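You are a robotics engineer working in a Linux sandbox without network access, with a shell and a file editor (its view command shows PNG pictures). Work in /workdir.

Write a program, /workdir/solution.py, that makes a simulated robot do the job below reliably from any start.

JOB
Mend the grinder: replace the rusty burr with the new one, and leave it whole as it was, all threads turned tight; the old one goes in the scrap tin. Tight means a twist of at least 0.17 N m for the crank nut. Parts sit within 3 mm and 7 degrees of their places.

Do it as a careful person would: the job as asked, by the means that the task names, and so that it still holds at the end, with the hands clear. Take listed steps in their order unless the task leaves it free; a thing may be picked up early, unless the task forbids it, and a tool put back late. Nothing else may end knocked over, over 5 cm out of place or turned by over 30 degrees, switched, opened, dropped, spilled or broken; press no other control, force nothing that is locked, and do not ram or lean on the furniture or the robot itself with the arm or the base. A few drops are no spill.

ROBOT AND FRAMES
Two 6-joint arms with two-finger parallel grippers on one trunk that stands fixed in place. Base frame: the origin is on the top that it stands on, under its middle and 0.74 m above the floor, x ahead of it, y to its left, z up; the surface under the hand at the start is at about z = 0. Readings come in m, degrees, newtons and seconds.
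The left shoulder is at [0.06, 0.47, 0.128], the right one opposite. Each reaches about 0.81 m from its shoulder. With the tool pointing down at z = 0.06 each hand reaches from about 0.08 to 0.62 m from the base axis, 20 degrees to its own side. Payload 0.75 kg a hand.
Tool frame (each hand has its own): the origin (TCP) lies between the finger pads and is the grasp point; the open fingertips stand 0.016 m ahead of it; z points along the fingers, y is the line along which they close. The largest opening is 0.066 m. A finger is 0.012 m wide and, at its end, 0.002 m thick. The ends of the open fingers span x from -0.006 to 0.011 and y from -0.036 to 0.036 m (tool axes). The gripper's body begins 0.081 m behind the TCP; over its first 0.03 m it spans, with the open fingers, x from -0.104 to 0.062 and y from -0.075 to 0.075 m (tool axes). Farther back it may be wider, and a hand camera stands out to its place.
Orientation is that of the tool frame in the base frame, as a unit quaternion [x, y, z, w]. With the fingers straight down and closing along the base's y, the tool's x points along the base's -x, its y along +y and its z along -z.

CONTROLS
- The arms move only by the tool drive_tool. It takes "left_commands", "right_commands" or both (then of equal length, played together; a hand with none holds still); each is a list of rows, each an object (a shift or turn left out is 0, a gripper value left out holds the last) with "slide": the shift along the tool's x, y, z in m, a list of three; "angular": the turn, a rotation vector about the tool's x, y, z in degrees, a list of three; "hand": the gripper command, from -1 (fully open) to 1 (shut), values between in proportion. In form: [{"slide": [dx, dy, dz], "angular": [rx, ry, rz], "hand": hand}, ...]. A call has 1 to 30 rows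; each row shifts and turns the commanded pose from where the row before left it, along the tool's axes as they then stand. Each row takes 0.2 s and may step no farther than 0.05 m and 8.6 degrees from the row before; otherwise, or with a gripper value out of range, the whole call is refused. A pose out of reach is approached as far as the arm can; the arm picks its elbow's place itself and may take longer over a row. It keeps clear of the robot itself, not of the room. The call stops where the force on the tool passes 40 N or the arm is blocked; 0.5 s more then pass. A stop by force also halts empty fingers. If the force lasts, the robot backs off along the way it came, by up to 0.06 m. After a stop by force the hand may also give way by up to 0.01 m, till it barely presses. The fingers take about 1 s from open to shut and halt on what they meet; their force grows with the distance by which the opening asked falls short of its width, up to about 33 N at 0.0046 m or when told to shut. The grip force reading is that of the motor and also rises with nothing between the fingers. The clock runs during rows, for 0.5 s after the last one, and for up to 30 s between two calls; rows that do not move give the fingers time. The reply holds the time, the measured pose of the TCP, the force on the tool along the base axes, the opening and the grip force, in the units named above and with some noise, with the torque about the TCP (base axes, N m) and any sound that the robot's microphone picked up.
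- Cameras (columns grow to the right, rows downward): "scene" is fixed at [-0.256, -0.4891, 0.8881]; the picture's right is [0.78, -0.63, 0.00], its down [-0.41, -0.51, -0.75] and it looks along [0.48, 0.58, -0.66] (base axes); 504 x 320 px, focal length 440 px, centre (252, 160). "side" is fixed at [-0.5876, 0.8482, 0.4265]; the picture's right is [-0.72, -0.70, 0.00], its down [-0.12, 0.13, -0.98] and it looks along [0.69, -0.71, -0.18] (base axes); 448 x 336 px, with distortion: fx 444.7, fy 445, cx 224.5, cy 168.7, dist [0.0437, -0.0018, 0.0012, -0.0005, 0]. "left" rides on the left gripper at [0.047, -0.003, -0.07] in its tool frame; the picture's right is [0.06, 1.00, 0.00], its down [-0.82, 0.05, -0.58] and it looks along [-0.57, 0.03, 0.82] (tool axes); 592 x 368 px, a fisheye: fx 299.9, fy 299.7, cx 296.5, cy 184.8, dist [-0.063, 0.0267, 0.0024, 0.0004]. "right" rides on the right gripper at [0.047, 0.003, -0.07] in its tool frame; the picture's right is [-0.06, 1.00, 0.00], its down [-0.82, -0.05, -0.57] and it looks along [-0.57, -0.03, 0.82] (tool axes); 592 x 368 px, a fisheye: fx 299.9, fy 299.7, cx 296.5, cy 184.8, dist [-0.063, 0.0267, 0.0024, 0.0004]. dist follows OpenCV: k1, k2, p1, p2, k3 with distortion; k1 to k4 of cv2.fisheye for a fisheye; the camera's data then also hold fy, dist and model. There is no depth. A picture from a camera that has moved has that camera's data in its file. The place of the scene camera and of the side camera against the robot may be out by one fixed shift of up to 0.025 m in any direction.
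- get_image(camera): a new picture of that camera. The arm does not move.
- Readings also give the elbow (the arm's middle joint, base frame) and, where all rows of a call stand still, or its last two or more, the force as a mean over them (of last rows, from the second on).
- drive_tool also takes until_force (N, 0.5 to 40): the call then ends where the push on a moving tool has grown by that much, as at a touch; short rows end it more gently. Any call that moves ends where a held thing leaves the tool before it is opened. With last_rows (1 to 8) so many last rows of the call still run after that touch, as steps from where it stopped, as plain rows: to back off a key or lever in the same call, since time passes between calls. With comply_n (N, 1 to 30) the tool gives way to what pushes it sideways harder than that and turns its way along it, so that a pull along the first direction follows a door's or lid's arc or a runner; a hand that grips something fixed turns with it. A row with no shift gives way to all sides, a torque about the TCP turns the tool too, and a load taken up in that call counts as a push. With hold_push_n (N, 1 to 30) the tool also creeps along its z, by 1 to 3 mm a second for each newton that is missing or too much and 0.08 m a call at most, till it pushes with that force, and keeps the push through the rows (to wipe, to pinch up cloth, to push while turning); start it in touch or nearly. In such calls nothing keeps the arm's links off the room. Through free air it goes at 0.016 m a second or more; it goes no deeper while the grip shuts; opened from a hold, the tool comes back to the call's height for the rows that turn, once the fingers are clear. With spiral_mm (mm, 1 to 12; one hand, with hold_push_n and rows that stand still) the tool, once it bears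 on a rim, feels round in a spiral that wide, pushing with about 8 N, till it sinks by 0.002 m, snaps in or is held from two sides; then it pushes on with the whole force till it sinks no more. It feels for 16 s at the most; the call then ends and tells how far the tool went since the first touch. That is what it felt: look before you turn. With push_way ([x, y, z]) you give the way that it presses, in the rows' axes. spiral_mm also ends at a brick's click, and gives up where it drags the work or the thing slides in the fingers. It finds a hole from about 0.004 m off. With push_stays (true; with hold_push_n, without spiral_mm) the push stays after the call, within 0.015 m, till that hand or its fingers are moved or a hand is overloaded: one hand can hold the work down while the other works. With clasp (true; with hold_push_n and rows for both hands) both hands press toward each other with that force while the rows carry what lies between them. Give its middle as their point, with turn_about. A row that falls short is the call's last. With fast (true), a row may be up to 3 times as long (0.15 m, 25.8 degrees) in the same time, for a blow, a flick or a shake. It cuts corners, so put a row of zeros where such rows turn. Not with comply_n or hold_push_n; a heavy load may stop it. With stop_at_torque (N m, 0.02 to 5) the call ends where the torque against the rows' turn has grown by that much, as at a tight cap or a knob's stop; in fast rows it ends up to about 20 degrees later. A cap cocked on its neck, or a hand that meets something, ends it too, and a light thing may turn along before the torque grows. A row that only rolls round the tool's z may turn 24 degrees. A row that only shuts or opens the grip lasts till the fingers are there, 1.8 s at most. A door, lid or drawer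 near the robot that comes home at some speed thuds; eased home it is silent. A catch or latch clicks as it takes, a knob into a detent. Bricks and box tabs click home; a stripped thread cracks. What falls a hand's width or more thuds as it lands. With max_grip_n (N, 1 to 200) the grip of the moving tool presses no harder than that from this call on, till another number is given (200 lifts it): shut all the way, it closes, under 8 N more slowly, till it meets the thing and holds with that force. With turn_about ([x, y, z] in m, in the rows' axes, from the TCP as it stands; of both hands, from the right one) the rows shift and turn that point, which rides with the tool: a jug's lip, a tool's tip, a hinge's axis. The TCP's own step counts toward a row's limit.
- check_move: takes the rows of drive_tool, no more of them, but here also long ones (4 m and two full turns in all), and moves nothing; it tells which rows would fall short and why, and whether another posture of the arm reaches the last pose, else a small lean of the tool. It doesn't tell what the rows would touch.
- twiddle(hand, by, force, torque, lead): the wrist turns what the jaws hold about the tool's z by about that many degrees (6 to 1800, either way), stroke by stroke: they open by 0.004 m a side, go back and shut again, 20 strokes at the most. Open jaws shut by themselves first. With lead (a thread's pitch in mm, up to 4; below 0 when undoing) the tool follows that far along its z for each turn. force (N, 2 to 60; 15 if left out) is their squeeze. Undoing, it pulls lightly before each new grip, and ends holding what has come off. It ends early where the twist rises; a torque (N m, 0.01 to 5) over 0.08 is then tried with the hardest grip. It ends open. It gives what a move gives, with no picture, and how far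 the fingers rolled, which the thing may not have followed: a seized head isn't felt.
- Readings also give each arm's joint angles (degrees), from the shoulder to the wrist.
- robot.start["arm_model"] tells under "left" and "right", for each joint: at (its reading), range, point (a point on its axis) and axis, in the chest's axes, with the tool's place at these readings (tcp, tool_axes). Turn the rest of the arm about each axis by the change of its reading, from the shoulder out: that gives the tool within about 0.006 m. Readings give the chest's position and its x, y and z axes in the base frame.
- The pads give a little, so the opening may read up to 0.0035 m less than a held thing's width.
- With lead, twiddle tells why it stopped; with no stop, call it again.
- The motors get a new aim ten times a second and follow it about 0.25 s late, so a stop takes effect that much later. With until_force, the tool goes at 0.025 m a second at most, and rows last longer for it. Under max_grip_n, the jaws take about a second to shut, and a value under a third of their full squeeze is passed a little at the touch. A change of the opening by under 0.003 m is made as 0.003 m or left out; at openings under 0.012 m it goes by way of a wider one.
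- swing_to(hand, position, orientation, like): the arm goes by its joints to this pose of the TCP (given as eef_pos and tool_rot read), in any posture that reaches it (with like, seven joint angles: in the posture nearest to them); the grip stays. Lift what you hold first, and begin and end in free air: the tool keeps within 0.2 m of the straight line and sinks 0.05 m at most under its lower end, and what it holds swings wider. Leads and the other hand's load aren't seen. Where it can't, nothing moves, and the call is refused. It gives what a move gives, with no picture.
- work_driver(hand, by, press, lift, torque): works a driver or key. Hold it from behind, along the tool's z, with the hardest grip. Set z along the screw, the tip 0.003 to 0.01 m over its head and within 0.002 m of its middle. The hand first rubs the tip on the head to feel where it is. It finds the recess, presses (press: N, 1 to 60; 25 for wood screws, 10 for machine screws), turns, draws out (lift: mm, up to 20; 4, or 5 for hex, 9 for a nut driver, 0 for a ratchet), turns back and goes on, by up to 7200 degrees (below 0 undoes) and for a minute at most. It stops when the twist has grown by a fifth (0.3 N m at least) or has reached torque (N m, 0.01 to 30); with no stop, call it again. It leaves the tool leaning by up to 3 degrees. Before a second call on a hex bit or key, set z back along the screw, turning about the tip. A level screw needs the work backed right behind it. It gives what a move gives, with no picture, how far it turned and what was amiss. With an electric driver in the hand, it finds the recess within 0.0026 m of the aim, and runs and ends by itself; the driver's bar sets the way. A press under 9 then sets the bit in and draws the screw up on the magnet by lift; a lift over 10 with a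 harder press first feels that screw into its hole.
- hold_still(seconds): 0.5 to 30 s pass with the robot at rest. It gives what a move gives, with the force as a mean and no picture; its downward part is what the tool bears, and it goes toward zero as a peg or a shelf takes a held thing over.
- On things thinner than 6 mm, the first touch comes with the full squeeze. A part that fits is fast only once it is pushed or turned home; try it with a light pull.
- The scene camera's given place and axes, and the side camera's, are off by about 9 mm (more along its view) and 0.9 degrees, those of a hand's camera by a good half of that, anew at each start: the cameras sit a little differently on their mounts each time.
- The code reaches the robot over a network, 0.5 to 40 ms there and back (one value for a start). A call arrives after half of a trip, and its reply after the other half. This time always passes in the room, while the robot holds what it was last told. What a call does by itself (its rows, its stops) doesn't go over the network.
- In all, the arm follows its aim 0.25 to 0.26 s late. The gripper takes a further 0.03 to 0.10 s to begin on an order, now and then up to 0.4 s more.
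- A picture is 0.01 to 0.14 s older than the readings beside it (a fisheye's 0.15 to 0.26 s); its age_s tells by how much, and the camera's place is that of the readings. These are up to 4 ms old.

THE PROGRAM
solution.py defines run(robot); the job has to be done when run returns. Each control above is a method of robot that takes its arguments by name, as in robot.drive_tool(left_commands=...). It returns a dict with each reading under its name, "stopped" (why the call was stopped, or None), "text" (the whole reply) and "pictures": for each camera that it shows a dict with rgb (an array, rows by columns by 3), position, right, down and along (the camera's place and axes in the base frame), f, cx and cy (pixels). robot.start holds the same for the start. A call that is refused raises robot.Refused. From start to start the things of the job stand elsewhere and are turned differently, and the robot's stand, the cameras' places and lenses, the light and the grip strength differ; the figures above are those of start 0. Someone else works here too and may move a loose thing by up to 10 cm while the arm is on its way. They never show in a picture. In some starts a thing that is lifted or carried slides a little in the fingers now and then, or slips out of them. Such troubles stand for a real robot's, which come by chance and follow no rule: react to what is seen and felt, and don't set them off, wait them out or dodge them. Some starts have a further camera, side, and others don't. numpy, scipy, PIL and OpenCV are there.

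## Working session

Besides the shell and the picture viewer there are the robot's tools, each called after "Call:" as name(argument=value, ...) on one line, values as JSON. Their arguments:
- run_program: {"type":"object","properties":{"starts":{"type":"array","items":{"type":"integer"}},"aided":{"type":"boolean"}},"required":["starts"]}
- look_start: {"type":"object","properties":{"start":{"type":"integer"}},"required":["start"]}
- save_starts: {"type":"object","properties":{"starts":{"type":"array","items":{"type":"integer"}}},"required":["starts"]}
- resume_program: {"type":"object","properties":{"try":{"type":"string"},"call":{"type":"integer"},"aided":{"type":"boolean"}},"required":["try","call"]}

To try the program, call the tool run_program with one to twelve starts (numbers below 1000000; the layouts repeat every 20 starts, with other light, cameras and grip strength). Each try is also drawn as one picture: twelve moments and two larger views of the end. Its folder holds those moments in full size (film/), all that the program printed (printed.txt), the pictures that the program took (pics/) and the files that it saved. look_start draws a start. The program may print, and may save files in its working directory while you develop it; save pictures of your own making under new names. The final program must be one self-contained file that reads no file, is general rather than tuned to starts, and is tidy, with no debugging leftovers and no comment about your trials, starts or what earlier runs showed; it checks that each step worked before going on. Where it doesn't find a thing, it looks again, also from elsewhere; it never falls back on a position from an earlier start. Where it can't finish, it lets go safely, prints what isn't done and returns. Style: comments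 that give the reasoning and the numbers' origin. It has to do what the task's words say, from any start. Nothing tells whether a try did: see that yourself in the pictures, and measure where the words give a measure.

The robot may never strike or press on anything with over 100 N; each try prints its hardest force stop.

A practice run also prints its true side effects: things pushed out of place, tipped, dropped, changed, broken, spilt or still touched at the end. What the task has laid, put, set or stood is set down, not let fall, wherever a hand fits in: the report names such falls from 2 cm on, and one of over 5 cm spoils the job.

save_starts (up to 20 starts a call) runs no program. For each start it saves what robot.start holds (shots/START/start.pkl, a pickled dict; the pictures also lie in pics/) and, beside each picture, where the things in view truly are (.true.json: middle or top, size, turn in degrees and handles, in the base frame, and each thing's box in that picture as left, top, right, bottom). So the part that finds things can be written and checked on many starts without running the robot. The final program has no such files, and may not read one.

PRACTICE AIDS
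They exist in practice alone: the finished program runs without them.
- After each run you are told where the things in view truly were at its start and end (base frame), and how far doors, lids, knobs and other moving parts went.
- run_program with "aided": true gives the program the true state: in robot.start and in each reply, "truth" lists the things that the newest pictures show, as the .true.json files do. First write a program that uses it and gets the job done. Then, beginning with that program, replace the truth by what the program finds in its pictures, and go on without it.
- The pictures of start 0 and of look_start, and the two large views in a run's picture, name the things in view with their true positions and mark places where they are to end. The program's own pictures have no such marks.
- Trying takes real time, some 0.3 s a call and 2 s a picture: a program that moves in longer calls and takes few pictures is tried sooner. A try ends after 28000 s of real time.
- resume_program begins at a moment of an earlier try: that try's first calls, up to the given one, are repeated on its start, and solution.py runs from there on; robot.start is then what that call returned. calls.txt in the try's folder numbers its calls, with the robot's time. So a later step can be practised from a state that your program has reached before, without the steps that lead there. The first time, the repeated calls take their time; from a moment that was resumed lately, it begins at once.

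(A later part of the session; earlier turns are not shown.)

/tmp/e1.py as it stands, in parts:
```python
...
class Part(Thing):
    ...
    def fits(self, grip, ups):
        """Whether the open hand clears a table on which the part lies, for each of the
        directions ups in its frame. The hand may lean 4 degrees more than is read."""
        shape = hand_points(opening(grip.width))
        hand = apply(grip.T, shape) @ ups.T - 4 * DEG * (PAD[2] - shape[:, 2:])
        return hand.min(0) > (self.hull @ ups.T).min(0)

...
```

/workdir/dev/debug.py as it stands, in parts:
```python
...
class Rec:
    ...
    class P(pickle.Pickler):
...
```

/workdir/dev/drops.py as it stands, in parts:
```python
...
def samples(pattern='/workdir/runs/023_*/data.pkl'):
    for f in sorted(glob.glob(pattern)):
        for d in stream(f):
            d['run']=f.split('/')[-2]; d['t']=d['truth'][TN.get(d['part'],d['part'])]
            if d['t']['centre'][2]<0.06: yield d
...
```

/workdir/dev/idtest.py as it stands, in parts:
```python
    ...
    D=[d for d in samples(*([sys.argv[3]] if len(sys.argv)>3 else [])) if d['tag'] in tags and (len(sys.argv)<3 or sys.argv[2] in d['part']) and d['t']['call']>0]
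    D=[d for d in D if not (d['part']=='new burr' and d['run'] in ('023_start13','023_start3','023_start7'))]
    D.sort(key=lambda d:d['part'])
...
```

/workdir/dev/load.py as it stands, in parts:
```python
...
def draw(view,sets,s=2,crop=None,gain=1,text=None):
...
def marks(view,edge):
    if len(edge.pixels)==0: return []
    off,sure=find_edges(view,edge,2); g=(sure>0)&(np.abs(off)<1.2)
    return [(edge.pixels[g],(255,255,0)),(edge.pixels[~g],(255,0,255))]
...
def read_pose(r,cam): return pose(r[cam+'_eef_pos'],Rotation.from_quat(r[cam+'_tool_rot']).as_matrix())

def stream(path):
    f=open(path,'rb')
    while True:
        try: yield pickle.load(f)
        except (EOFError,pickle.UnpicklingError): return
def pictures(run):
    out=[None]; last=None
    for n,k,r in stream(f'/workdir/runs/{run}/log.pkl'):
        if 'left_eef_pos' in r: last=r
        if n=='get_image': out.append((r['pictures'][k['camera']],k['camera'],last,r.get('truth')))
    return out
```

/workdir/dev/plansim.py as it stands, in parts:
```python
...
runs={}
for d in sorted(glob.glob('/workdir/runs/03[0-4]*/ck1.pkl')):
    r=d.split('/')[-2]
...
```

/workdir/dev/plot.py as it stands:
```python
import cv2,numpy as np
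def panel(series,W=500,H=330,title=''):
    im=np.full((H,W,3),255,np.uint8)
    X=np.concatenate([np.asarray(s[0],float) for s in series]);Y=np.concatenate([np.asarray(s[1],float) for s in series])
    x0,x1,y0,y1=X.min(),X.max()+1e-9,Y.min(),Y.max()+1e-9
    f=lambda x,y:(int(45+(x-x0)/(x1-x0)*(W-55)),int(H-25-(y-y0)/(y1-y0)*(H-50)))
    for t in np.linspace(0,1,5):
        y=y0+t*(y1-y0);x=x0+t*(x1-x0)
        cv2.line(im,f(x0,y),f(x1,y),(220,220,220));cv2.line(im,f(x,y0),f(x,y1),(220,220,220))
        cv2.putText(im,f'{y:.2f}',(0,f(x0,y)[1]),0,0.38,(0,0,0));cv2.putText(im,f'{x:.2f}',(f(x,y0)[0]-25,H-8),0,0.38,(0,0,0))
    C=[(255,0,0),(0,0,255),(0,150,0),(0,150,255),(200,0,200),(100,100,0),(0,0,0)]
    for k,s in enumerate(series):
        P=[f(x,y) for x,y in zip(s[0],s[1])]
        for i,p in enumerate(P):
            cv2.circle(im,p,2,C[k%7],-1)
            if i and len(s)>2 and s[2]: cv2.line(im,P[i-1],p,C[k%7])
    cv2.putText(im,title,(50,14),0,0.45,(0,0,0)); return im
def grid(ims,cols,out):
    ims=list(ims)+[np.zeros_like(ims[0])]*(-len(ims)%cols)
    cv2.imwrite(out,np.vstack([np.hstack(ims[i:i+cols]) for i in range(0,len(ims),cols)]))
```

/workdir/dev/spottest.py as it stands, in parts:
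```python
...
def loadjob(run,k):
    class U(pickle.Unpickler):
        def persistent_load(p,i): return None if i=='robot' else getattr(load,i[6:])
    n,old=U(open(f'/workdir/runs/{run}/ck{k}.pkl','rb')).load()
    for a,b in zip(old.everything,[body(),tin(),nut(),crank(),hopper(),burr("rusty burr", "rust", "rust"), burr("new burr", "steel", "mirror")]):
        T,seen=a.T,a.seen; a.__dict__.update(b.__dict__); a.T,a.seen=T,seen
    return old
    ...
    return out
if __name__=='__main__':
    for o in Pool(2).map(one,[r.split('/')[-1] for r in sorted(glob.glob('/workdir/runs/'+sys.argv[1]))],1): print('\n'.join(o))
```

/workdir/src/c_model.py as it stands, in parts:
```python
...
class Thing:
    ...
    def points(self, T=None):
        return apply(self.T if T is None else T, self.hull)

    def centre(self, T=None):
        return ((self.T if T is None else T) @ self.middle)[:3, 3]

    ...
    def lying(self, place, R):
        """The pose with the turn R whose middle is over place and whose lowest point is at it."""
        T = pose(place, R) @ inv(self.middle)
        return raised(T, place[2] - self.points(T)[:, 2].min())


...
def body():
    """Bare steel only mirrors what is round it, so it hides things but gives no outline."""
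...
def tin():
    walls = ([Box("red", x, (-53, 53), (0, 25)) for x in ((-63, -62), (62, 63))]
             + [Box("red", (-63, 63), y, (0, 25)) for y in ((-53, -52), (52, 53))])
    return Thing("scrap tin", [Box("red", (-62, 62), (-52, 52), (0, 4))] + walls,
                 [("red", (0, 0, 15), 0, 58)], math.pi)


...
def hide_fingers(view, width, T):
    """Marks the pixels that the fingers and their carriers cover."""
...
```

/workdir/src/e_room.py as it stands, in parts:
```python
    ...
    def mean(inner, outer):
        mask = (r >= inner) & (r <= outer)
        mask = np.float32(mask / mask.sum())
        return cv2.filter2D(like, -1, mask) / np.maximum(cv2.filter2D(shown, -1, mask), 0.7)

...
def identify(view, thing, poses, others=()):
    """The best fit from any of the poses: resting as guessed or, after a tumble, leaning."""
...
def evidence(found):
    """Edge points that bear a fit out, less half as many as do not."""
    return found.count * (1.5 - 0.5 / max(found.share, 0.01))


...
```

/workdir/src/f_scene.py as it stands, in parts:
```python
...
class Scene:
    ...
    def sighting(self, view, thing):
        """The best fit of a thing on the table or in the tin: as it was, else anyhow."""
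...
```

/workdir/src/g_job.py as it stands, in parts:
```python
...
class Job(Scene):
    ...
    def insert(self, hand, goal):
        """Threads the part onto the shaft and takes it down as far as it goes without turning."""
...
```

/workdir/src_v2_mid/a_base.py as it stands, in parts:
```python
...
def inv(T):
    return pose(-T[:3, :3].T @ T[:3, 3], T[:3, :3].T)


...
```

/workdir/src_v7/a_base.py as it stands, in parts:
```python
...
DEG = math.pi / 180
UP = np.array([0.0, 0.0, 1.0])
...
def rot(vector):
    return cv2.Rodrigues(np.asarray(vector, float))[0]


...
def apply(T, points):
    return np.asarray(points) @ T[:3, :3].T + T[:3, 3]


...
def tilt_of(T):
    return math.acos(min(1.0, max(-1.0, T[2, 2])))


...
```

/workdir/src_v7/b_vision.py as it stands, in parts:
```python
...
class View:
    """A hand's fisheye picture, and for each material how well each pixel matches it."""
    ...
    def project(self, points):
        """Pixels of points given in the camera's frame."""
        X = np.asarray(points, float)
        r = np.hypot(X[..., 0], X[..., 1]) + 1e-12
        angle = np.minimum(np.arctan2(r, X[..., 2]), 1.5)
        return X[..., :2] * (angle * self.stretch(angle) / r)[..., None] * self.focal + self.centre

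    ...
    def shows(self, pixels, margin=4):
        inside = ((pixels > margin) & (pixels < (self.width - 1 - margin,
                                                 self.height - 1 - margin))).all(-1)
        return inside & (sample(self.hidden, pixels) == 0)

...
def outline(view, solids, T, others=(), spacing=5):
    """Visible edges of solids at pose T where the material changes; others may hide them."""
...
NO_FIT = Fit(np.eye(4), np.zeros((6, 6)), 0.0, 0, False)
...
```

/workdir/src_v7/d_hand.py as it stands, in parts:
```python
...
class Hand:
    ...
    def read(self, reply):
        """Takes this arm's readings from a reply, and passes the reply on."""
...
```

```bash
cd /workdir; grep -v "creep\|stroke\|bite\|calibrate" runs/036_start90/out.txt | sed -n '/take the crank off/,$p' | cut -c1-140 | grep -v "blob .* 0\.[0-4][0-9]* " | head -100
```

```text
[123 p16 243s] ===== take the crank off
[123 p16 243s] checkpoint 2 call 123
[123 p16 243s] plan crank table right 3.23 turn 90 lean 12 table 0
[126 p17 249s] parking crank [ 0.15 -0.26  0.02] 37 1.21 1.21
[137 p19 263s]   at grip [-0.33 -0.54 -0.36  0.06  0.01  0.01]
[141 p20 268s]   weigh crank [ 0.3  -0.08 -1.42 -0.02  1.21 -0.11] 0.78 64
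[142 p20 271s]   stopped: stopped in row 13 (right hand): the held thing left the tool; the commanded pose is now the measured one
[142 p20 271s]    heard: thud, thud
[144 p20 274s] SETBACK the crank slipped out of the fingers
[150 p21 280s]     known crank 0.0 0
[153 p22 288s]     known crank 0.0 0
[153 p22 288s]   note crank at [  69.3 -240.9   16.1] yaw -29.8 tilt 81.1
[156 p23 297s]     known crank 0.37 46
[156 p23 297s]   note crank at [  98.4 -257.8   19.6] yaw -176.6 tilt 135.8
[156 p23 297s] ===== take the hopper off
[156 p23 297s] checkpoint 3 call 156
[156 p23 297s] plan hopper table right 3.41 turn 90 lean 12 table 0
[159 p24 317s] parking hopper [ 0.51 -0.22  0.03] 29 1.46 1.46
[170 p26 330s]   at grip [ 0.93 -0.27  0.78 -0.03 -0.23  0.12]
[175 p27 338s]   weigh hopper [-0.26 -0.04  0.03  0.18 -0.32  0.59] 0.75 225
[179 p28 352s]   weigh hopper [ 0.09  0.03  0.03  0.05 -0.19 -0.11] 0.88 264
[188 p28 360s]   down [ 1.64  0.13  0.19  0.15 -0.42  0.15] [1.3 0.2 8. ]
[194 p29 367s]     known hopper 0.89 195
[194 p29 367s]   note hopper at [ 512.  -219.2   30.7] yaw -60.6 tilt 0.0
[194 p29 367s] ===== put the rusty burr in the tin
[194 p29 367s] checkpoint 4 call 194
[197 p30 371s]     known scrap tin 0.88 126
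[197 p30 371s]   note scrap tin at [ 332.3 -180.3   14.8] yaw 66.1 tilt 0.0
[197 p30 371s] plan rusty burr tin right 0.94 turn 90 lean 12 tin 0
[208 p32 386s]   at grip [ 0.16  1.   -0.33  0.22  0.12 -0.19]
[210 p32 390s]   stopped: stopped in row 11 (right hand): the held thing left the tool; the commanded pose is now the measured one
[212 p32 392s] SETBACK the rusty burr slipped out of the fingers
[218 p33 398s]   mounted rusty burr [-0.54  0.55  0.03 -0.14 -1.22 -0.91] 0.8 at [234.9  -0.2 108. ] yaw -0.5 tilt 1.2
[221 p34 402s]     known scrap tin 0.87 137
[221 p34 402s]   note scrap tin at [ 336.3 -180.9   14.7] yaw 66.2 tilt 0.0
[221 p34 402s] plan rusty burr tin right 1.37 turn 75 lean 12 tin 0
[232 p36 415s]   at grip [ 0.17 -0.64 -1.13 -0.24  0.08  0.02]
[236 p37 423s]   weigh rusty burr [ 0.01  0.27 -0.51 -1.31  1.99 -0.16] 0.84 254
[239 p38 430s]   weigh rusty burr [ 0.06  0.13 -0.01  0.47 -0.35 -0.57] 0.79 244
[239 p38 430s]     known scrap tin 0.84 97
[239 p38 430s]   note scrap tin at [ 334.1 -180.7   14.2] yaw 66.2 tilt 0.0
[249 p38 439s]   down [ 2.82  1.3   0.28  0.55 -0.77 -0.4 ] [-1.5 -0.7  9.3]
[255 p39 445s]     known rusty burr 0.88 138
[255 p39 445s]   note rusty burr at [ 338.4 -179.8   14.3] yaw -30.9 tilt 0.0
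[255 p39 445s] ===== seat the new burr
[255 p39 445s] checkpoint 5 call 255
[259 p40 456s]     known new burr 0.77 136
[259 p40 456s]   note new burr at [231.9 151.2   9.7] yaw 134.9 tilt 0.0
[259 p40 456s] plan new burr seat left 0.31 turn 105 lean 12 seat 0
[264 p41 467s]     known new burr 0.9 150
[264 p41 467s]   note new burr at [234.2 150.3  11.8] yaw 133.3 tilt 0.0
[267 p42 470s]     known new burr 0.82 198
[267 p42 470s]   note new burr at [233.7 151.8  12.6] yaw 133.1 tilt 0.0
[270 p42 474s]   at grip [ 0.12 -0.13 -0.15  0.09 -0.   -0.15]
[272 p42 477s]   stopped: stopped in row 5 (left hand): the held thing left the tool; the commanded pose is now the measured one
[274 p42 480s] SETBACK the new burr slipped out of the fingers
[280 p43 488s]     known new burr 0.86 143
[280 p43 488s]   note new burr at [232.6 152.1  11.1] yaw 133.2 tilt 0.0
[280 p43 488s] plan new burr seat left 0.87 turn 120 lean 12 seat 0
[284 p44 494s]     known new burr 0.89 145
[284 p44 494s]   note new burr at [235.  151.6  11.6] yaw 133.9 tilt 0.0
[287 p45 497s]     known new burr 0.75 187
[287 p45 497s]   note new burr at [234.4 153.7  12.8] yaw 132.6 tilt 0.0
[290 p45 504s]   at grip [ 0.75 -0.1   0.36  0.17  0.    0.26]
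[295 p46 509s]   weigh new burr [-0.89 -0.2   0.1  -1.32  2.13 -0.86] 0.72 206
[301 p47 526s]   weigh new burr [ 0.14  0.14 -0.4  -0.11  0.26 -1.67] 0.83 222
[301 p47 526s]   over gate [-0.97 -0.92 20.69  0.74  0.31  1.19] at [234.6  -1.4 128.7] yaw -178.4 tilt 0.8
[322 p47 541s]   home [ 0.85 -1.67  0.22 -1.25 -0.21 -0.09] at [236.6  -2.9 108.2] yaw -179.7 tilt 1.3
[328 p48 548s]   mounted new burr [ 0.36 -0.42  0.79 -1.07 -0.27 -0.63] 0.76 at [235.9  -1.2 108.8] yaw 179.8 tilt 0.7
[328 p48 548s] ===== put the hopper back
[328 p48 548s] checkpoint 6 call 328
[332 p49 559s]     known hopper 0.93 226
[332 p49 559s]   note hopper at [ 512.6 -218.9   31. ] yaw -60.9 tilt 0.0
[332 p49 559s] plan hopper seat right 0.34 turn 90 lean 12 seat 0
[336 p50 564s]     known hopper 0.87 230
[336 p50 564s]   note hopper at [ 512.3 -219.1   31.6] yaw -60.3 tilt 0.0
[339 p51 567s]     known hopper 0.85 278
[339 p51 567s]   note hopper at [ 512.  -219.5   31.8] yaw -60.3 tilt 0.0
[343 p51 572s]   at grip [ 0.47  0.48 -0.95 -0.05  0.08 -0.05]
[348 p52 576s]   weigh hopper [ 0.05  0.01 -0.08  0.   -0.49  0.31] 0.86 258
[356 p53 594s]   weigh hopper [-0.05 -0.02  0.19  0.28 -0.11  0.03] 0.72 215
[356 p53 594s]   over gate [ 0.22  0.22 67.1   0.04 -0.4   0.17] at [236.1  -0.4 205.1] yaw 0.6 tilt 0.4
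[390 p53 623s]   home [ 0.29 -0.16  0.36  0.61 -0.82 -0.32] at [236.4  -0.5 138.4] yaw 0.1 tilt 1.0
[396 p54 630s]   mounted hopper [ 0.2   1.02 -0.67  0.78 -0.04  0.31] 0.95 at [235.9  -0.1 137.3] yaw 0.7 tilt 0.8
[396 p54 630s] ===== put the crank back
[396 p54 630s] checkpoint 7 call 396
[399 p55 636s]     known crank 0.73 87
[399 p55 636s]   note crank at [  95.7 -253.4   10.1] yaw -143.5 tilt 155.1
[399 p55 636s] plan crank seat right 11.48 turn 180 lean 120 table 75
[402 p56 658s] parking crank [ 0.49 -0.26  0.02] -64 10.28 10.28
[406 p57 664s]     known crank 0.96 96
[406 p57 664s]   note crank at [  91.1 -248.9    9.7] yaw -58.0 tilt 165.1
[409 p58 667s]     known crank 0.87 149
[409 p58 667s]   note crank at [  90.8 -249.     9. ] yaw -65.8 tilt 163.6
[412 p58 670s]   stopped: stopped in row 4 (right hand): the force on the tool passed its limit at 58 N (the readings are from after the
[413 p58 671s] SETBACK the right arm stopped in row 4 (right hand): the force on the tool passed its limit at 58 N (the readings are from af
[416 p58 674s] STOPPED neither hand can move the crank from where it lies
[417 p58 679s] END 3 678.9
```

```bash
cd /workdir && grep -v "creep\|stroke\|bite\|calibrate" runs/036_start103/out.txt | sed -n '/seat the new burr/,$p' | cut -c1-140 | head -70
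```

```text
[235 p34 398s] ===== seat the new burr
[235 p34 398s] checkpoint 5 call 235
[238 p35 404s]     known new burr 0.9 149
[238 p35 404s]   note new burr at [124.4 -45.7  10.4] yaw 25.4 tilt 0.0
[238 p35 404s] plan new burr seat right 2.11 turn 75 lean 24 seat 0
[242 p36 409s]     known new burr 0.95 146
[242 p36 409s]   note new burr at [125.6 -46.    9.9] yaw 24.3 tilt 0.0
[245 p37 412s]     known new burr 0.9 206
[245 p37 412s]   note new burr at [125.1 -46.3  10.4] yaw 23.6 tilt 0.0
[250 p37 418s]   at grip [-0.22 -0.09 -1.06 -0.27 -0.27  0.27]
[255 p38 423s]   weigh new burr [ 0.65 -0.11 -1.17  0.4   0.89  0.2 ] 0.84 222
[256 p38 426s]   stopped: stopped in row 8 (right hand): the held thing left the tool; the commanded pose is now the measured one
[258 p38 428s] SETBACK the new burr slipped out of the fingers
[264 p39 436s]     known new burr 0.42 41
[264 p39 436s]     blob [0.24 0.27 0.01] 0.0 0 0
[264 p39 436s]     blob [ 0.14 -0.03  0.01] 0.49 32 90
[267 p40 441s]     known new burr 0.37 45
[270 p41 447s]     known new burr 0.46 45
[270 p41 447s]     blob [ 0.13 -0.03  0.01] 0.47 40 90
[273 p42 453s]     known new burr 0.33 26
[273 p42 453s]     blob [ 0.14 -0.03  0.01] 0.53 31 95
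[277 p43 464s]     known new burr 0.62 42
[277 p43 464s]     blob [ 0.14 -0.07  0.01] 0.62 38 90
[281 p44 474s]     known new burr 0.44 35
[281 p44 474s]     blob [ 0.13 -0.03  0.01] 0.54 42 0
[286 p45 488s]     known new burr 0.0 0
[291 p46 501s]     known new burr 0.55 29
[291 p46 501s]     blob [ 0.14 -0.01  0.01] 0.6 24 90
[294 p47 506s]     known new burr 0.0 0
[294 p47 506s]     blob [0.31 0.07 0.01] 0.62 24 90
[298 p48 516s]     known new burr 0.54 20
[298 p48 516s]     blob [0.02 0.4  0.01] 0.4 21 99
[298 p48 516s]     blob [ 0.11 -0.09  0.01] 0.67 20 90
[298 p48 516s]     blob [-0.14  0.46  0.01] 0.43 16 90
[301 p49 522s]     known new burr 0.0 0
[305 p50 529s]     known new burr 0.72 44
[305 p50 529s]     blob [ 0.12 -0.02  0.01] 0.65 34 180
[305 p50 529s]   note new burr at [119.5 -33.6  12.4] yaw 23.0 tilt 0.0
[308 p51 536s]     known new burr 0.31 48
[308 p51 536s]     blob [ 0.32 -0.07  0.01] 0.44 43 2
[308 p51 536s]     blob [0.14 0.01 0.01] 0.68 73 90
[308 p51 536s]     blob [ 0.32 -0.11  0.01] 0.44 39 179
[308 p51 536s]     blob [0.02 0.4  0.01] 0.62 20 90
[308 p51 536s]     blob [ 0.32 -0.03  0.01] 0.5 20 98
[311 p52 549s]     known new burr 0.41 12
[311 p52 549s]     blob [ 0.03 -0.55  0.01] 0.5 53 69
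[314 p53 557s]     known new burr 0.0 0
[314 p53 557s]     blob [-0.   -0.7   0.01] 0.52 16 71
[318 p54 564s]     known new burr 0.0 0
[318 p54 564s]     blob [0.69 0.56 0.01] 0.0 0 0
[321 p55 571s]     known new burr 0.0 0
[321 p55 571s]     blob [0.04 0.56 0.01] 0.36 15 90
[326 p56 583s]     known new burr 0.0 0
[330 p57 589s]     known new burr 0.0 0
[330 p57 589s]     blob [0.3  0.02 0.01] 0.6 18 180
[333 p58 593s]     known new burr 0.0 0
[333 p58 593s]     blob [ 0.3  -0.06  0.01] 0.61 28 90
[333 p58 593s] STOPPED the new burr is not to be found
[334 p58 596s] END 5 596.2
```

```bash
cd /workdir && cat > dev/full.py <<'EOF'
"""full.py run:pics name : whole pictures with the best fit"""
import sys; sys.path.insert(0,'/workdir/dev')
from load import *
ims=[]; name=sys.argv[2]; s=float(sys.argv[3]) if len(sys.argv)>3 else 0.9
for spec in sys.argv[1].split('+'):
    run,idx=spec.split(':'); P=pictures(run); F=list(stream(f'/workdir/runs/{run}/fits.pkl'))
    for i in map(int,idx.split(',')):
        fs=[f for f in F if f['pic']==i and f['name']==name and len(f['px'])]
        v=View(P[i][0]); sets=[]; t=''
        if fs:
            f=max(fs,key=lambda f:f['count']*(1.5-0.5/max(f['share'],.01))); sets=[(f['px'][f['good']],(255,255,0)),(f['px'][~f['good']],(255,0,255))]; t=f"{f['share']:.2f}/{f['count']}"
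        ims.append(draw(v,sets if len(sys.argv)<5 else [],s,text=f'{run[4:]} {i} {t}'))
grid(ims,int(1600//(592*s)),'/workdir/v/a.png')
EOF
python3 dev/full.py 036_start90:21,22,23,55,57,58 crank 0.9; cp v/a.png v/b.png; python3 dev/full.py 036_start103:39,40,41,42,43,44,46,50,51 "new burr" 0.9 none
```

```text
(no output)
```

View /workdir/v/b.png

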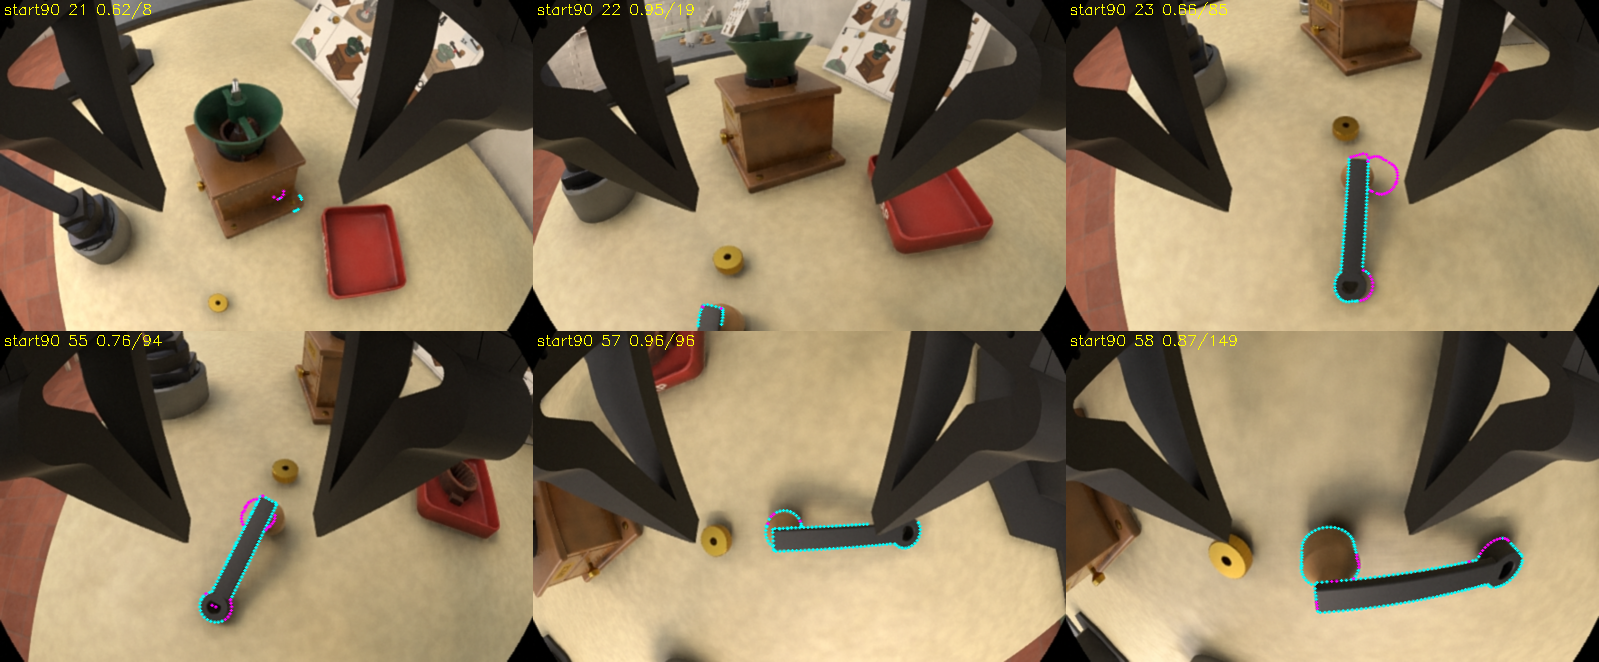

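View /workdir/v/a.png

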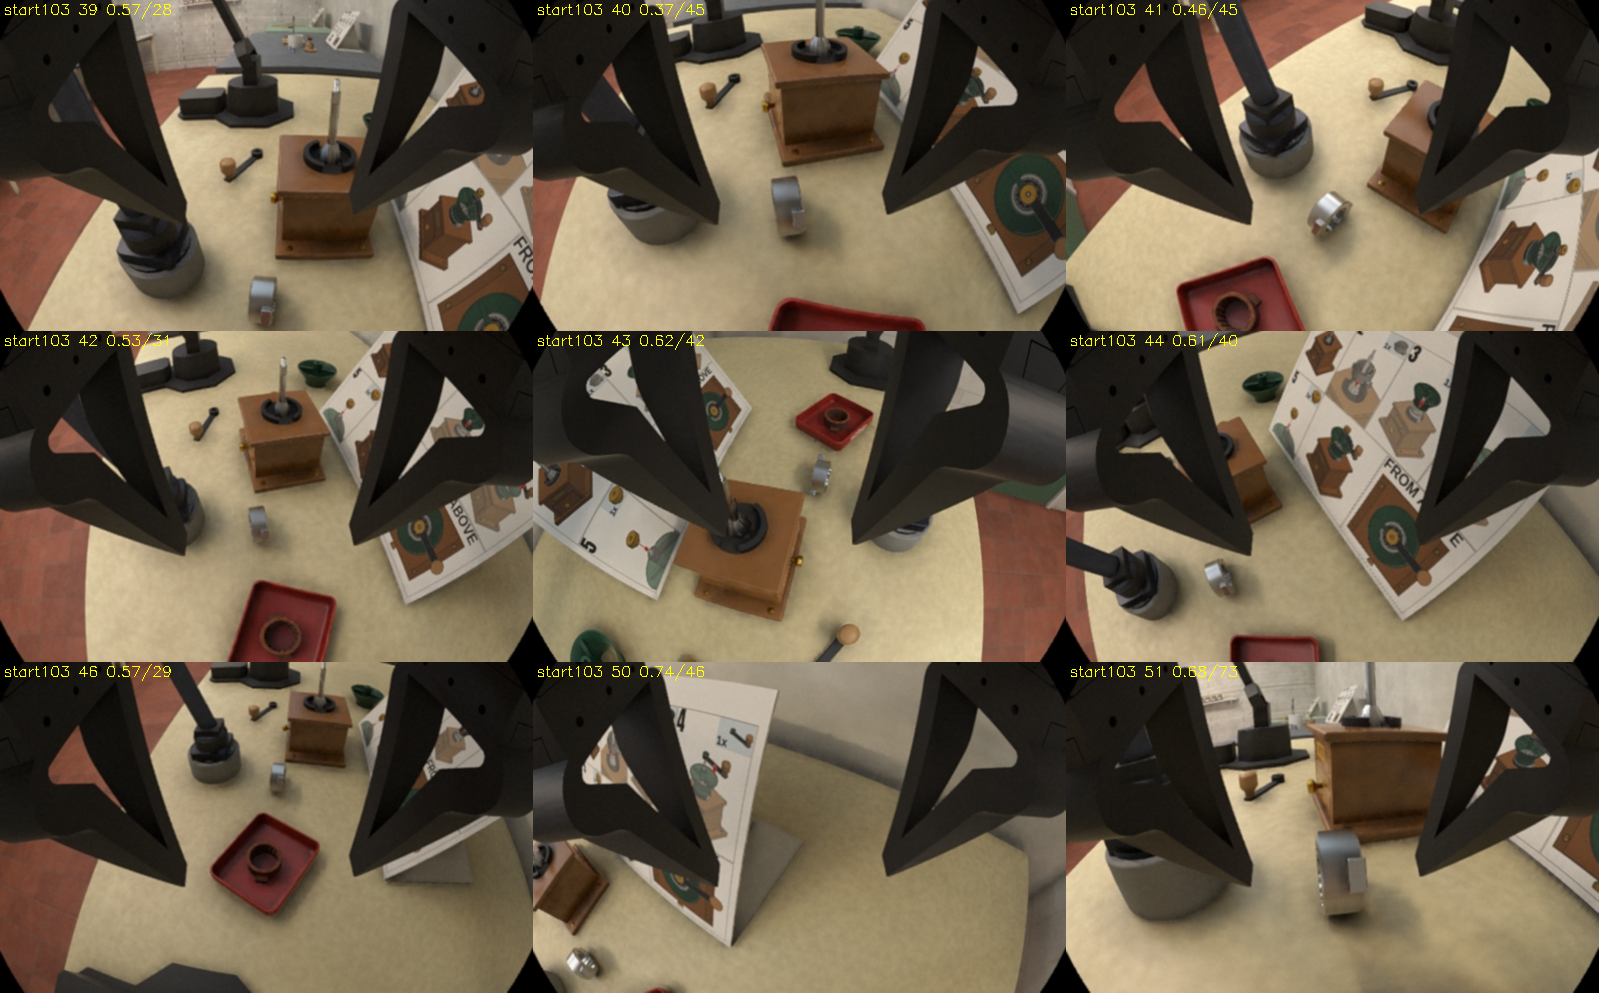

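```bash
cd /workdir && sed -n '405,420p' runs/036_start90/calls.txt | cut -c1-200; ls runs/036_start90/film; python3 - <<'EOF'
import sys; sys.path.insert(0,'dev')
from load import *
n=0
for name,k,r in stream('runs/036_start90/log.pkl'):
    if 405<=n<=416 and 'right_eef_pos' in r:
        T=read_pose(r,'right'); print(n,name,len(k.get('right_commands',[])),np.array(r['right_eef_pos'])*1000,'z',T[:3,2],'y',T[:3,1],'F',r['right_wrist_force'],r['right_ft_torque'],'w',r['right_gripper_width'],r['right_joint angles'],r['right_elbow'])
    n+=1
EOF
```

```text
405 664.0 s hold_still
406 664.0 s get_image
407 666.1 s drive_tool
408 667.1 s hold_still
409 667.1 s get_image
410 668.3 s drive_tool
411 669.2 s drive_tool
412 670.4 s drive_tool
413 671.1 s swing_to
414 671.8 s drive_tool
415 672.8 s drive_tool
416 674.5 s drive_tool
417 678.9 s drive_tool
00_0s.png
01_30s.png
02_51s.png
03_92s.png
04_120s.png
05_150s.png
06_196s.png
07_254s.png
08_336s.png
09_445s.png
10_554s.png
11_679s.png
405 hold_still 0 [ 135.1 -245.2  116.7] z [-0.42  0.52 -0.74] y [0.55 0.79 0.25] F [4.4, 1.5, -0.4] [-0.02, 0.0, 0.13] w 0.0657 [37.2, -21.1, 0.0, 144.3, 46.7, 66.8, 43.7] [0.0179, -0.5019, 0.429]
407 drive_tool 7 [ 159.2 -230.4   34.9] z [-0.61  0.58 -0.54] y [0.56 0.8  0.23] F [-7.7, -6.2, 20.6] [-1.88, -2.11, -1.29] w 0.0657 [29.2, 11.2, 0.0, 141.9, 60.1, 68.2, 11.8] [0.162, -0.4127, 0.411]
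408 hold_still 0 [ 159.3 -230.3   35. ] z [-0.61  0.58 -0.54] y [0.56 0.8  0.23] F [-8.7, -7.3, 20.7] [-1.89, -2.11, -1.3] w 0.0657 [29.2, 11.2, 0.0, 141.9, 60.1, 68.2, 11.8] [0.162, -0.4127, 0.411]
410 drive_tool 2 [ 155.2 -228.4   30. ] z [-0.59  0.57 -0.57] y [0.54 0.8  0.26] F [5.3, -1.2, 0.6] [-0.32, -0.3, -0.04] w 0.0657 [30.9, 10.5, 0.0, 142.9, 60.8, 65.4, 10.3] [0.157, -0.4121, 0.412]
411 drive_tool 1 [ 155.1 -228.4   30. ] z [-0.59  0.57 -0.57] y [0.54 0.8  0.26] F [5.5, -0.4, 0.8] [-0.42, -0.35, -0.07] w 0.0496 [30.9, 10.5, 0.0, 142.9, 60.9, 65.4, 10.2] [0.157, -0.4121, 0.412]
412 drive_tool 5 [ 157.1 -225.4   28.9] z [-0.57  0.59 -0.57] y [0.56 0.79 0.26] F [-2.9, -0.6, 2.9] [-0.23, -0.29, -0.16] w 0.0496 [31.1, 10.2, 0.0, 143.4, 62.5, 64.2, 9.9] [0.1561, -0.4119, 0.4131]
413 swing_to 0 [ 157.1 -225.4   28.9] z [-0.57  0.59 -0.57] y [0.56 0.79 0.26] F [0.4, 0.4, 6.2] [-0.37, -0.49, 0.05] w 0.0496 [31.1, 10.3, 0.0, 143.4, 62.5, 64.2, 9.9] [0.1561, -0.4119, 0.4131]
414 drive_tool 1 [ 157.1 -225.4   28.8] z [-0.56  0.59 -0.58] y [0.56 0.79 0.26] F [-2.0, -2.8, 4.4] [-0.63, -0.82, -0.42] w 0.0496 [31.1, 10.2, 0.0, 143.4, 62.5, 64.2, 10.0] [0.1561, -0.4119, 0.4131]
415 drive_tool 1 [ 157.1 -225.3   28.7] z [-0.56  0.59 -0.58] y [0.56 0.79 0.26] F [-1.3, -0.6, 4.2] [-0.55, -0.72, -0.38] w 0.0657 [31.1, 10.2, 0.0, 143.4, 62.5, 64.1, 10.0] [0.1561, -0.4119, 0.4131]
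416 drive_tool 6 [ 176.6 -242.    46.1] z [-0.57  0.59 -0.58] y [0.55 0.79 0.27] F [-1.8, 0.6, -5.3] [0.01, -0.11, -0.06] w 0.0657 [25.6, 7.6, 0.0, 141.1, 56.4, 68.9, 12.6] [0.149, -0.4269, 0.4182]
```

```bash
cd /workdir && ls dev; cat dev/drops.py | head -40; cat > dev/see.py <<'EOF'
"""see.py run ck name pics [known]: sighting of a tumbled thing in some pictures"""
import sys,time; sys.path.insert(0,'/workdir/dev')
from spottest import *
import load
def views(run,k,pics):
    job=loadjob(run,k); P=pictures(run); cams={}
    for t in job.everything: t.upset=True
    for f in stream(f'/workdir/runs/{run}/fits.pkl'): cams[f['pic']]=f['cam']
    for i in pics:
        if i not in cams: continue
        v=View(P[i][0]); v.T=cams[i]; h=job.hands[P[i][1]=='right']; hide_fingers(v,P[i][2][P[i][1]+'_gripper_width'],inv(h.eye))
        yield job,i,v
def zoomed(v,th,T,text,S=266):
    e=outline(v,th.solids,inv(v.T)@T,(),4); px=v.project(apply(inv(v.T),th.points(T))); lo,hi=px.min(0),px.max(0); c=(lo+hi)/2; s=S/2/((hi-lo).max()*0.7+4)
    M=np.array([[-s,0,S/2+s*c[0]],[0,-s,S/2+s*c[1]]]); im=cv2.warpAffine(np.ascontiguousarray(v.rgb[:,:,::-1].clip(0,255).astype(np.uint8)),M,(S,S),flags=cv2.INTER_CUBIC)
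    for uv,col in marks(v,e):
        for u in uv: cv2.circle(im,tuple(np.round((M@np.r_[u,1])*8).astype(int)),9,col,-1,cv2.LINE_AA,3)
    cv2.putText(im,text,(3,14),0,0.45,(0,255,255),1); return im
if __name__=='__main__':
    run,k,name=sys.argv[1:4]; ims=[]
    for job,i,v in views(run,int(k),map(int,sys.argv[4].split(','))):
        th=[t for t in job.everything if t.name==name][0]; th.T=None; t0=time.time(); f=job.sighting(v,th)
        print(i,(th.centre(f.T)*1000).round(),'up',f.T[2,:3],f'tilt {tilt_of(f.T)/DEG:.0f} {f.share:.2f}/{f.count} ev {evidence(f):.0f} {time.time()-t0:.1f}s')
        if f.count: ims.append(zoomed(v,th,f.T,f'{i} {f.share:.2f}/{f.count}'))
    if ims: grid(ims,6,'/workdir/v/a.png')
EOF
python3 - <<'EOF'
import sys; sys.path.insert(0,'dev')
from see import *
ims=[]
for job,i,v in views('036_start103',5,[39,40,41,42,43,44,46,48,50,51]):
    th=job.new; best=NO_FIT
    for turn in (-60,-30,0,30,60):
      for yaw in (0,180):
        T=th.lying(np.array([0.125,-0.041,0]),rot((yaw-4)*DEG*UP)@rot([0,90*DEG,0])@rot(turn*DEG*UP))
        f=identify(v,th,[T]); best=max(best,f,key=evidence)
    print(i,(th.centre(best.T)*1000).round(),best.T[2,:3],best.T[:3,2],round(best.share,2),best.count,best.sure)
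    ims.append(zoomed(v,th,best.T,f'{i} {best.share:.2f}/{best.count}',320))
grid(ims,5,'v/a.png')
EOF
```

```text
__pycache__
ba.py
brief.sh
cal.py
calls.py
creepstat.py
debug.py
dims.py
drops.py
ed.py
exp.py
exp_check.py
exp_creep.py
exp_drop.py
exp_spiral.py
fing.py
fing2.py
full.py
gate.py
gatefit.py
gateset.pkl
gateset.py
geo.py
homes.py
hopinsp.py
hopyaw.py
idtest.py
kin.py
lag.py
lags.py
lagspan.py
lj.py
load.py
motion.py
mountset.pkl
mountset.py
mounttest.py
nutend.py
nutfit.py
nutset.pkl
nutset.py
nutturns.py
p.pkl
plansim.py
plot.py
sagset.py
spottest.py
stats.py
t1.py
trace.py
truthat.py
turnrows.pkl
turnscore.py
turnset.pkl
turnset.py
turntest.py
vis.py
weighset.pkl
weighset.py
weightest.py
zoom.py
import sys; sys.path.insert(0,'/workdir/dev')
from load import *
TN = {'crank': 'grinder crank', 'hopper': 'grinder hopper'}
def samples(pattern='/workdir/runs/023_*/data.pkl'):
    for f in sorted(glob.glob(pattern)):
        for d in stream(f):
            d['run']=f.split('/')[-2]; d['t']=d['truth'][TN.get(d['part'],d['part'])]
            if d['t']['centre'][2]<0.06: yield d
def view_of(d):
    v=View(d['pic']); v.T=d['cam']; hide_fingers(v,d['width'],inv(d['eye'])); return v
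def crop(d,v,sets=(),size=240,text=''):
    c=apply(inv(v.T),np.array(d['t']['centre'])); px=v.project(c); half=max(d['t']['size'])*0.8/np.linalg.norm(c)*300+8
    s=size/2/half; M=np.array([[-s,0,size/2+s*px[0]],[0,-s,size/2+s*px[1]]])
    im=cv2.warpAffine(np.clip(v.rgb[:,:,::-1],0,255).astype(np.uint8),M,(size,size),flags=cv2.INTER_CUBIC)
    for uv,col in sets:
        for u in uv: cv2.circle(im,tuple(np.round((M@np.r_[u,1])*8).astype(int)),8,col,-1,cv2.LINE_AA,3)
    cv2.putText(im,f"{d['run'][9:]}.{d['tag']} t{d['t']['tilt']} "+text,(3,14),0,0.45,(0,255,255),1)
    return im
if __name__=='__main__':
    ims=[crop(d,view_of(d)) for d in samples() if d['tag']==int(sys.argv[1])]
    grid(ims,8,'/workdir/v/a.png')
39 [129. -48.  23.] [-0.99  0.06 -0.08] [-1.    0.   -0.08] 0.81 44 True
40 [126. -39.  24.] [-0.87  0.5  -0.  ] [-1.    0.05 -0.  ] 0.85 46 True
41 [139. -48.  31.] [-0.5   0.87 -0.  ] [ 0.99  0.16 -0.  ] 0.57 43 False
42 [128. -49.  24.] [-0.84  0.53  0.09] [ 0.99 -0.08  0.09] 0.68 27 False
43 [125. -42.  25.] [-0.89  0.45 -0.01] [-1.    0.02 -0.01] 0.95 41 True
44 [128. -50.  23.] [-0.89 -0.44 -0.08] [-1.   -0.06 -0.08] 0.68 38 False
46 [130. -50.  30.] [-0.43  0.9  -0.05] [-1.    0.04 -0.05] 0.81 30 True
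48 [123. -54.  27.] [-1.    0.01 -0.02] [-0.99  0.13 -0.02] 0.67 24 False
50 [126. -47.  24.] [-0.93  0.36 -0.01] [ 1.    0.06 -0.01] 0.76 38 True
51 [126. -38.  25.] [-0.86  0.5   0.  ] [-1.    0.06  0.  ] 0.8 91 True
```

View /workdir/v/a.png

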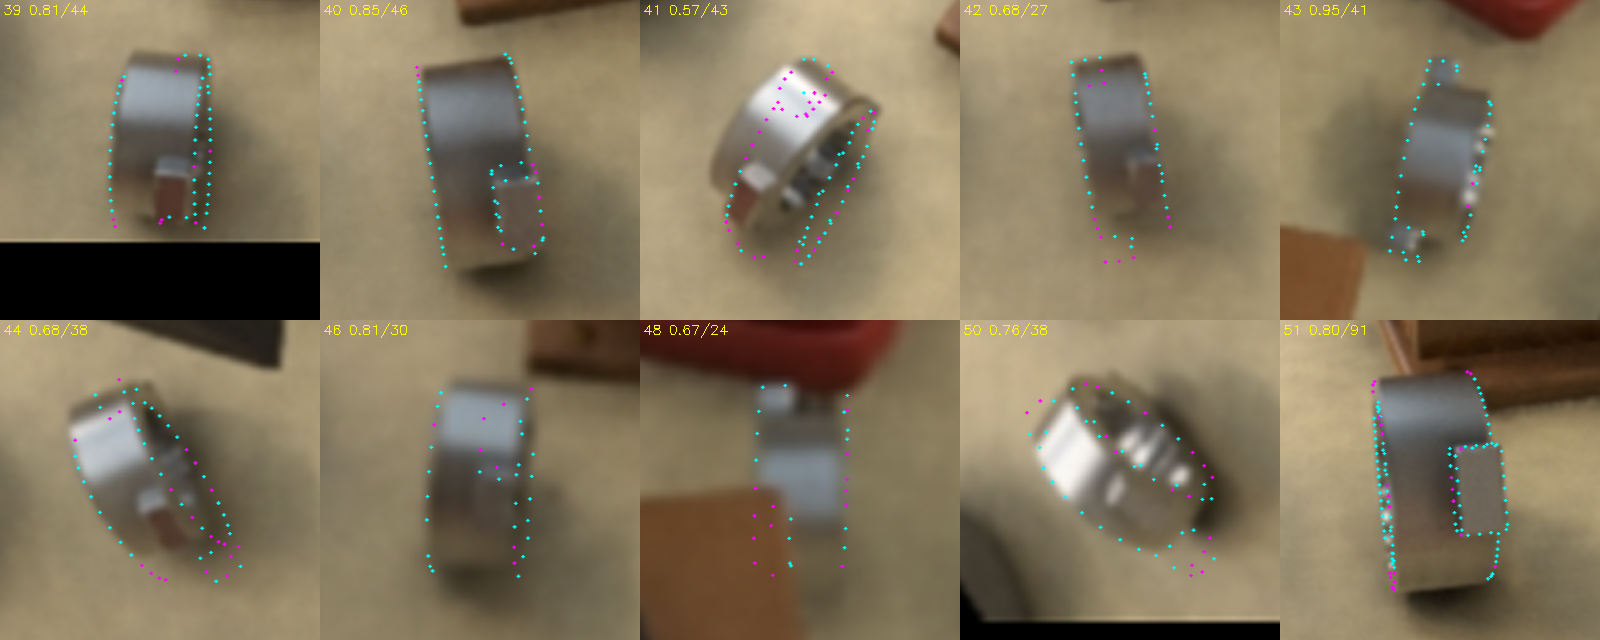

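```bash
cd /workdir && cat > dev/tumbleset.py <<'EOF'
"""collects pictures of tumbled parts with the truth"""
import sys; sys.path.insert(0,'/workdir/dev')
from spottest import *
import drops,os
out=[]
for d in drops.samples():
    if d['t']['call']>0 and not (d['part']=='new burr' and d['run'] in ('023_start13','023_start3','023_start7')):
        out.append(dict(run=d['run'],i=d['tag'],name=d['part'],pic=d['pic'],cam=d['cam'],eye=d['eye'],width=d['width'],c=np.array(d['t']['centre']),tilt=d['t']['tilt'],body=d['body'],tin=None))
for path in sorted(glob.glob('/workdir/runs/0[2-9]*_start*')):
    run=path.split('/')[-1]
    if not (os.path.exists(path+'/fits.pkl') and os.path.exists(path+'/ck1.pkl')): continue
    txt=open(path+'/out.txt').read()
    if 'slipped' not in txt: continue
    try: job=loadjob(run,1)
    except Exception as e: print(run,'skip',repr(e)[:60]); continue
    P=pictures(run); cams={}; names={}
    for f in stream(path+'/fits.pkl'): cams[f['pic']]=f['cam']; names.setdefault(f['pic'],set()).add(f['name'])
    for i in cams:
        if i==0 or i>=len(P): continue
        truth=P[i][3] or []
        if run=='036_start103' and i>=39: truth=[dict(name='new burr',centre=[0.125,-0.045,0.025],tilt=90)]
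        if run=='036_start90' and i in (22,23,55,57,58): truth=[dict(name='grinder crank',centre=[0.099,-0.248,0.009],tilt=163)]
        for t in truth:
            name={'grinder crank':'crank','grinder hopper':'hopper'}.get(t['name'],t['name'])
            if name in names[i] and 'centre' in t and t.get('tilt',0)>25 and t['centre'][2]<0.045:
                h=job.hands[P[i][1]=='right']; v=View(P[i][0]); v.T=cams[i]; w=P[i][2][P[i][1]+'_gripper_width']
                if w>0.06 and v.shows(v.project(apply(inv(v.T),np.array(t['centre'])))[None],20)[0]:
                    out.append(dict(run=run,i=i,name=name,pic=P[i][0],cam=cams[i],eye=h.eye,width=w,c=np.array(t['centre']),tilt=t['tilt'],body=job.body.T,tin=job.tin.T))
pickle.dump(out,open('/workdir/dev/tumbleset.pkl','wb'))
print(sorted(Counter((d['name'],int(round(d['tilt']/15)*15)) for d in out).items()))
EOF
python3 dev/tumbleset.py 2>&1 | tail -8 | cut -c1-900
cat > dev/tumbletest.py <<'EOF'
"""tumbletest.py name [v]: finds tumbled parts afresh"""
import sys,time; sys.path.insert(0,'/workdir/dev')
from see import *
D=[d for d in pickle.load(open('/workdir/dev/tumbleset.pkl','rb')) if sys.argv[1] in d['name']]
J=loadjob('036_start103',1)
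def one(d):
    v=View(d['pic']); v.T=d['cam']; hide_fingers(v,d['width'],inv(d['eye']))
    for t in J.everything: t.T=None; t.upset=True
    J.body.T=d['body']; J.body.seen=True; J.tin.T=d['tin']; J.room.leaflet*=0
    th=[t for t in J.everything if t.name==d['name']][0]; t0=time.time(); f=J.sighting(v,th); dt=time.time()-t0
    dist=np.linalg.norm(v.T[:3,3]-d['c']); err=np.linalg.norm((th.centre(f.T)-d['c'])[:2]); tilt=tilt_of(f.T)/DEG
    res='miss' if not f.count else 'false' if err>0.03 else 'ok' if abs(tilt-d['tilt'])<15 and err<0.02 else 'tilt'
    T=f.T if f.count and res!='false' else th.lying(d['c']*(1,1,0),np.eye(3))
    return res,dist,dt,f"{d['run']} {d['i']} t{d['tilt']} d{dist:.2f} -> {res} {tilt:.0f} err {err*1000:.0f} {f.share:.2f}/{f.count}",zoomed(v,th,T,f"{d['run'][:3]}.{d['run'][9:]}.{d['i']} t{d['tilt']} {res} {tilt:.0f}",200),d['tilt']
if __name__=='__main__':
    R=Pool(2).map(one,D,1)
    for lo,hi in ((0,25),(25,140),(140,181)):
        print(f'tilt {lo}-{hi} near',dict(Counter(r[0] for r in R if r[1]<0.22 and lo<=r[5]<hi)),'far',dict(Counter(r[0] for r in R if r[1]>=0.22 and lo<=r[5]<hi)))
    print('time',np.mean([r[2] for r in R]))
    bad=[r for r in R if r[0]!='ok']
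    if len(sys.argv)>2: print('\n'.join(r[3] for r in bad))
    if bad: grid([r[4] for r in bad][:32],8,'/workdir/v/a.png')
EOF
python3 dev/tumbletest.py "new burr"
```

```text
[(('crank', 0), 4), (('crank', 75), 49), (('crank', 135), 1), (('crank', 150), 3), (('crank', 165), 3), (('crank nut', 0), 4), (('crank nut', 45), 4), (('crank nut', 90), 15), (('crank nut', 120), 4), (('crank nut', 165), 4), (('crank nut', 180), 12), (('hopper', 0), 16), (('hopper', 60), 3), (('hopper', 150), 12), (('hopper', 180), 11), (('new burr', 90), 15), (('new burr', 180), 24), (('rusty burr', 0), 8), (('rusty burr', 90), 4), (('rusty burr', 180), 16)]
tilt 0-25 near {} far {}
tilt 25-140 near {'miss': 3, 'ok': 2} far {'ok': 1, 'miss': 7, 'false': 2}
tilt 140-181 near {'ok': 14, 'miss': 1} far {'ok': 7, 'false': 1, 'miss': 1}
time 3.3885851884499574
```

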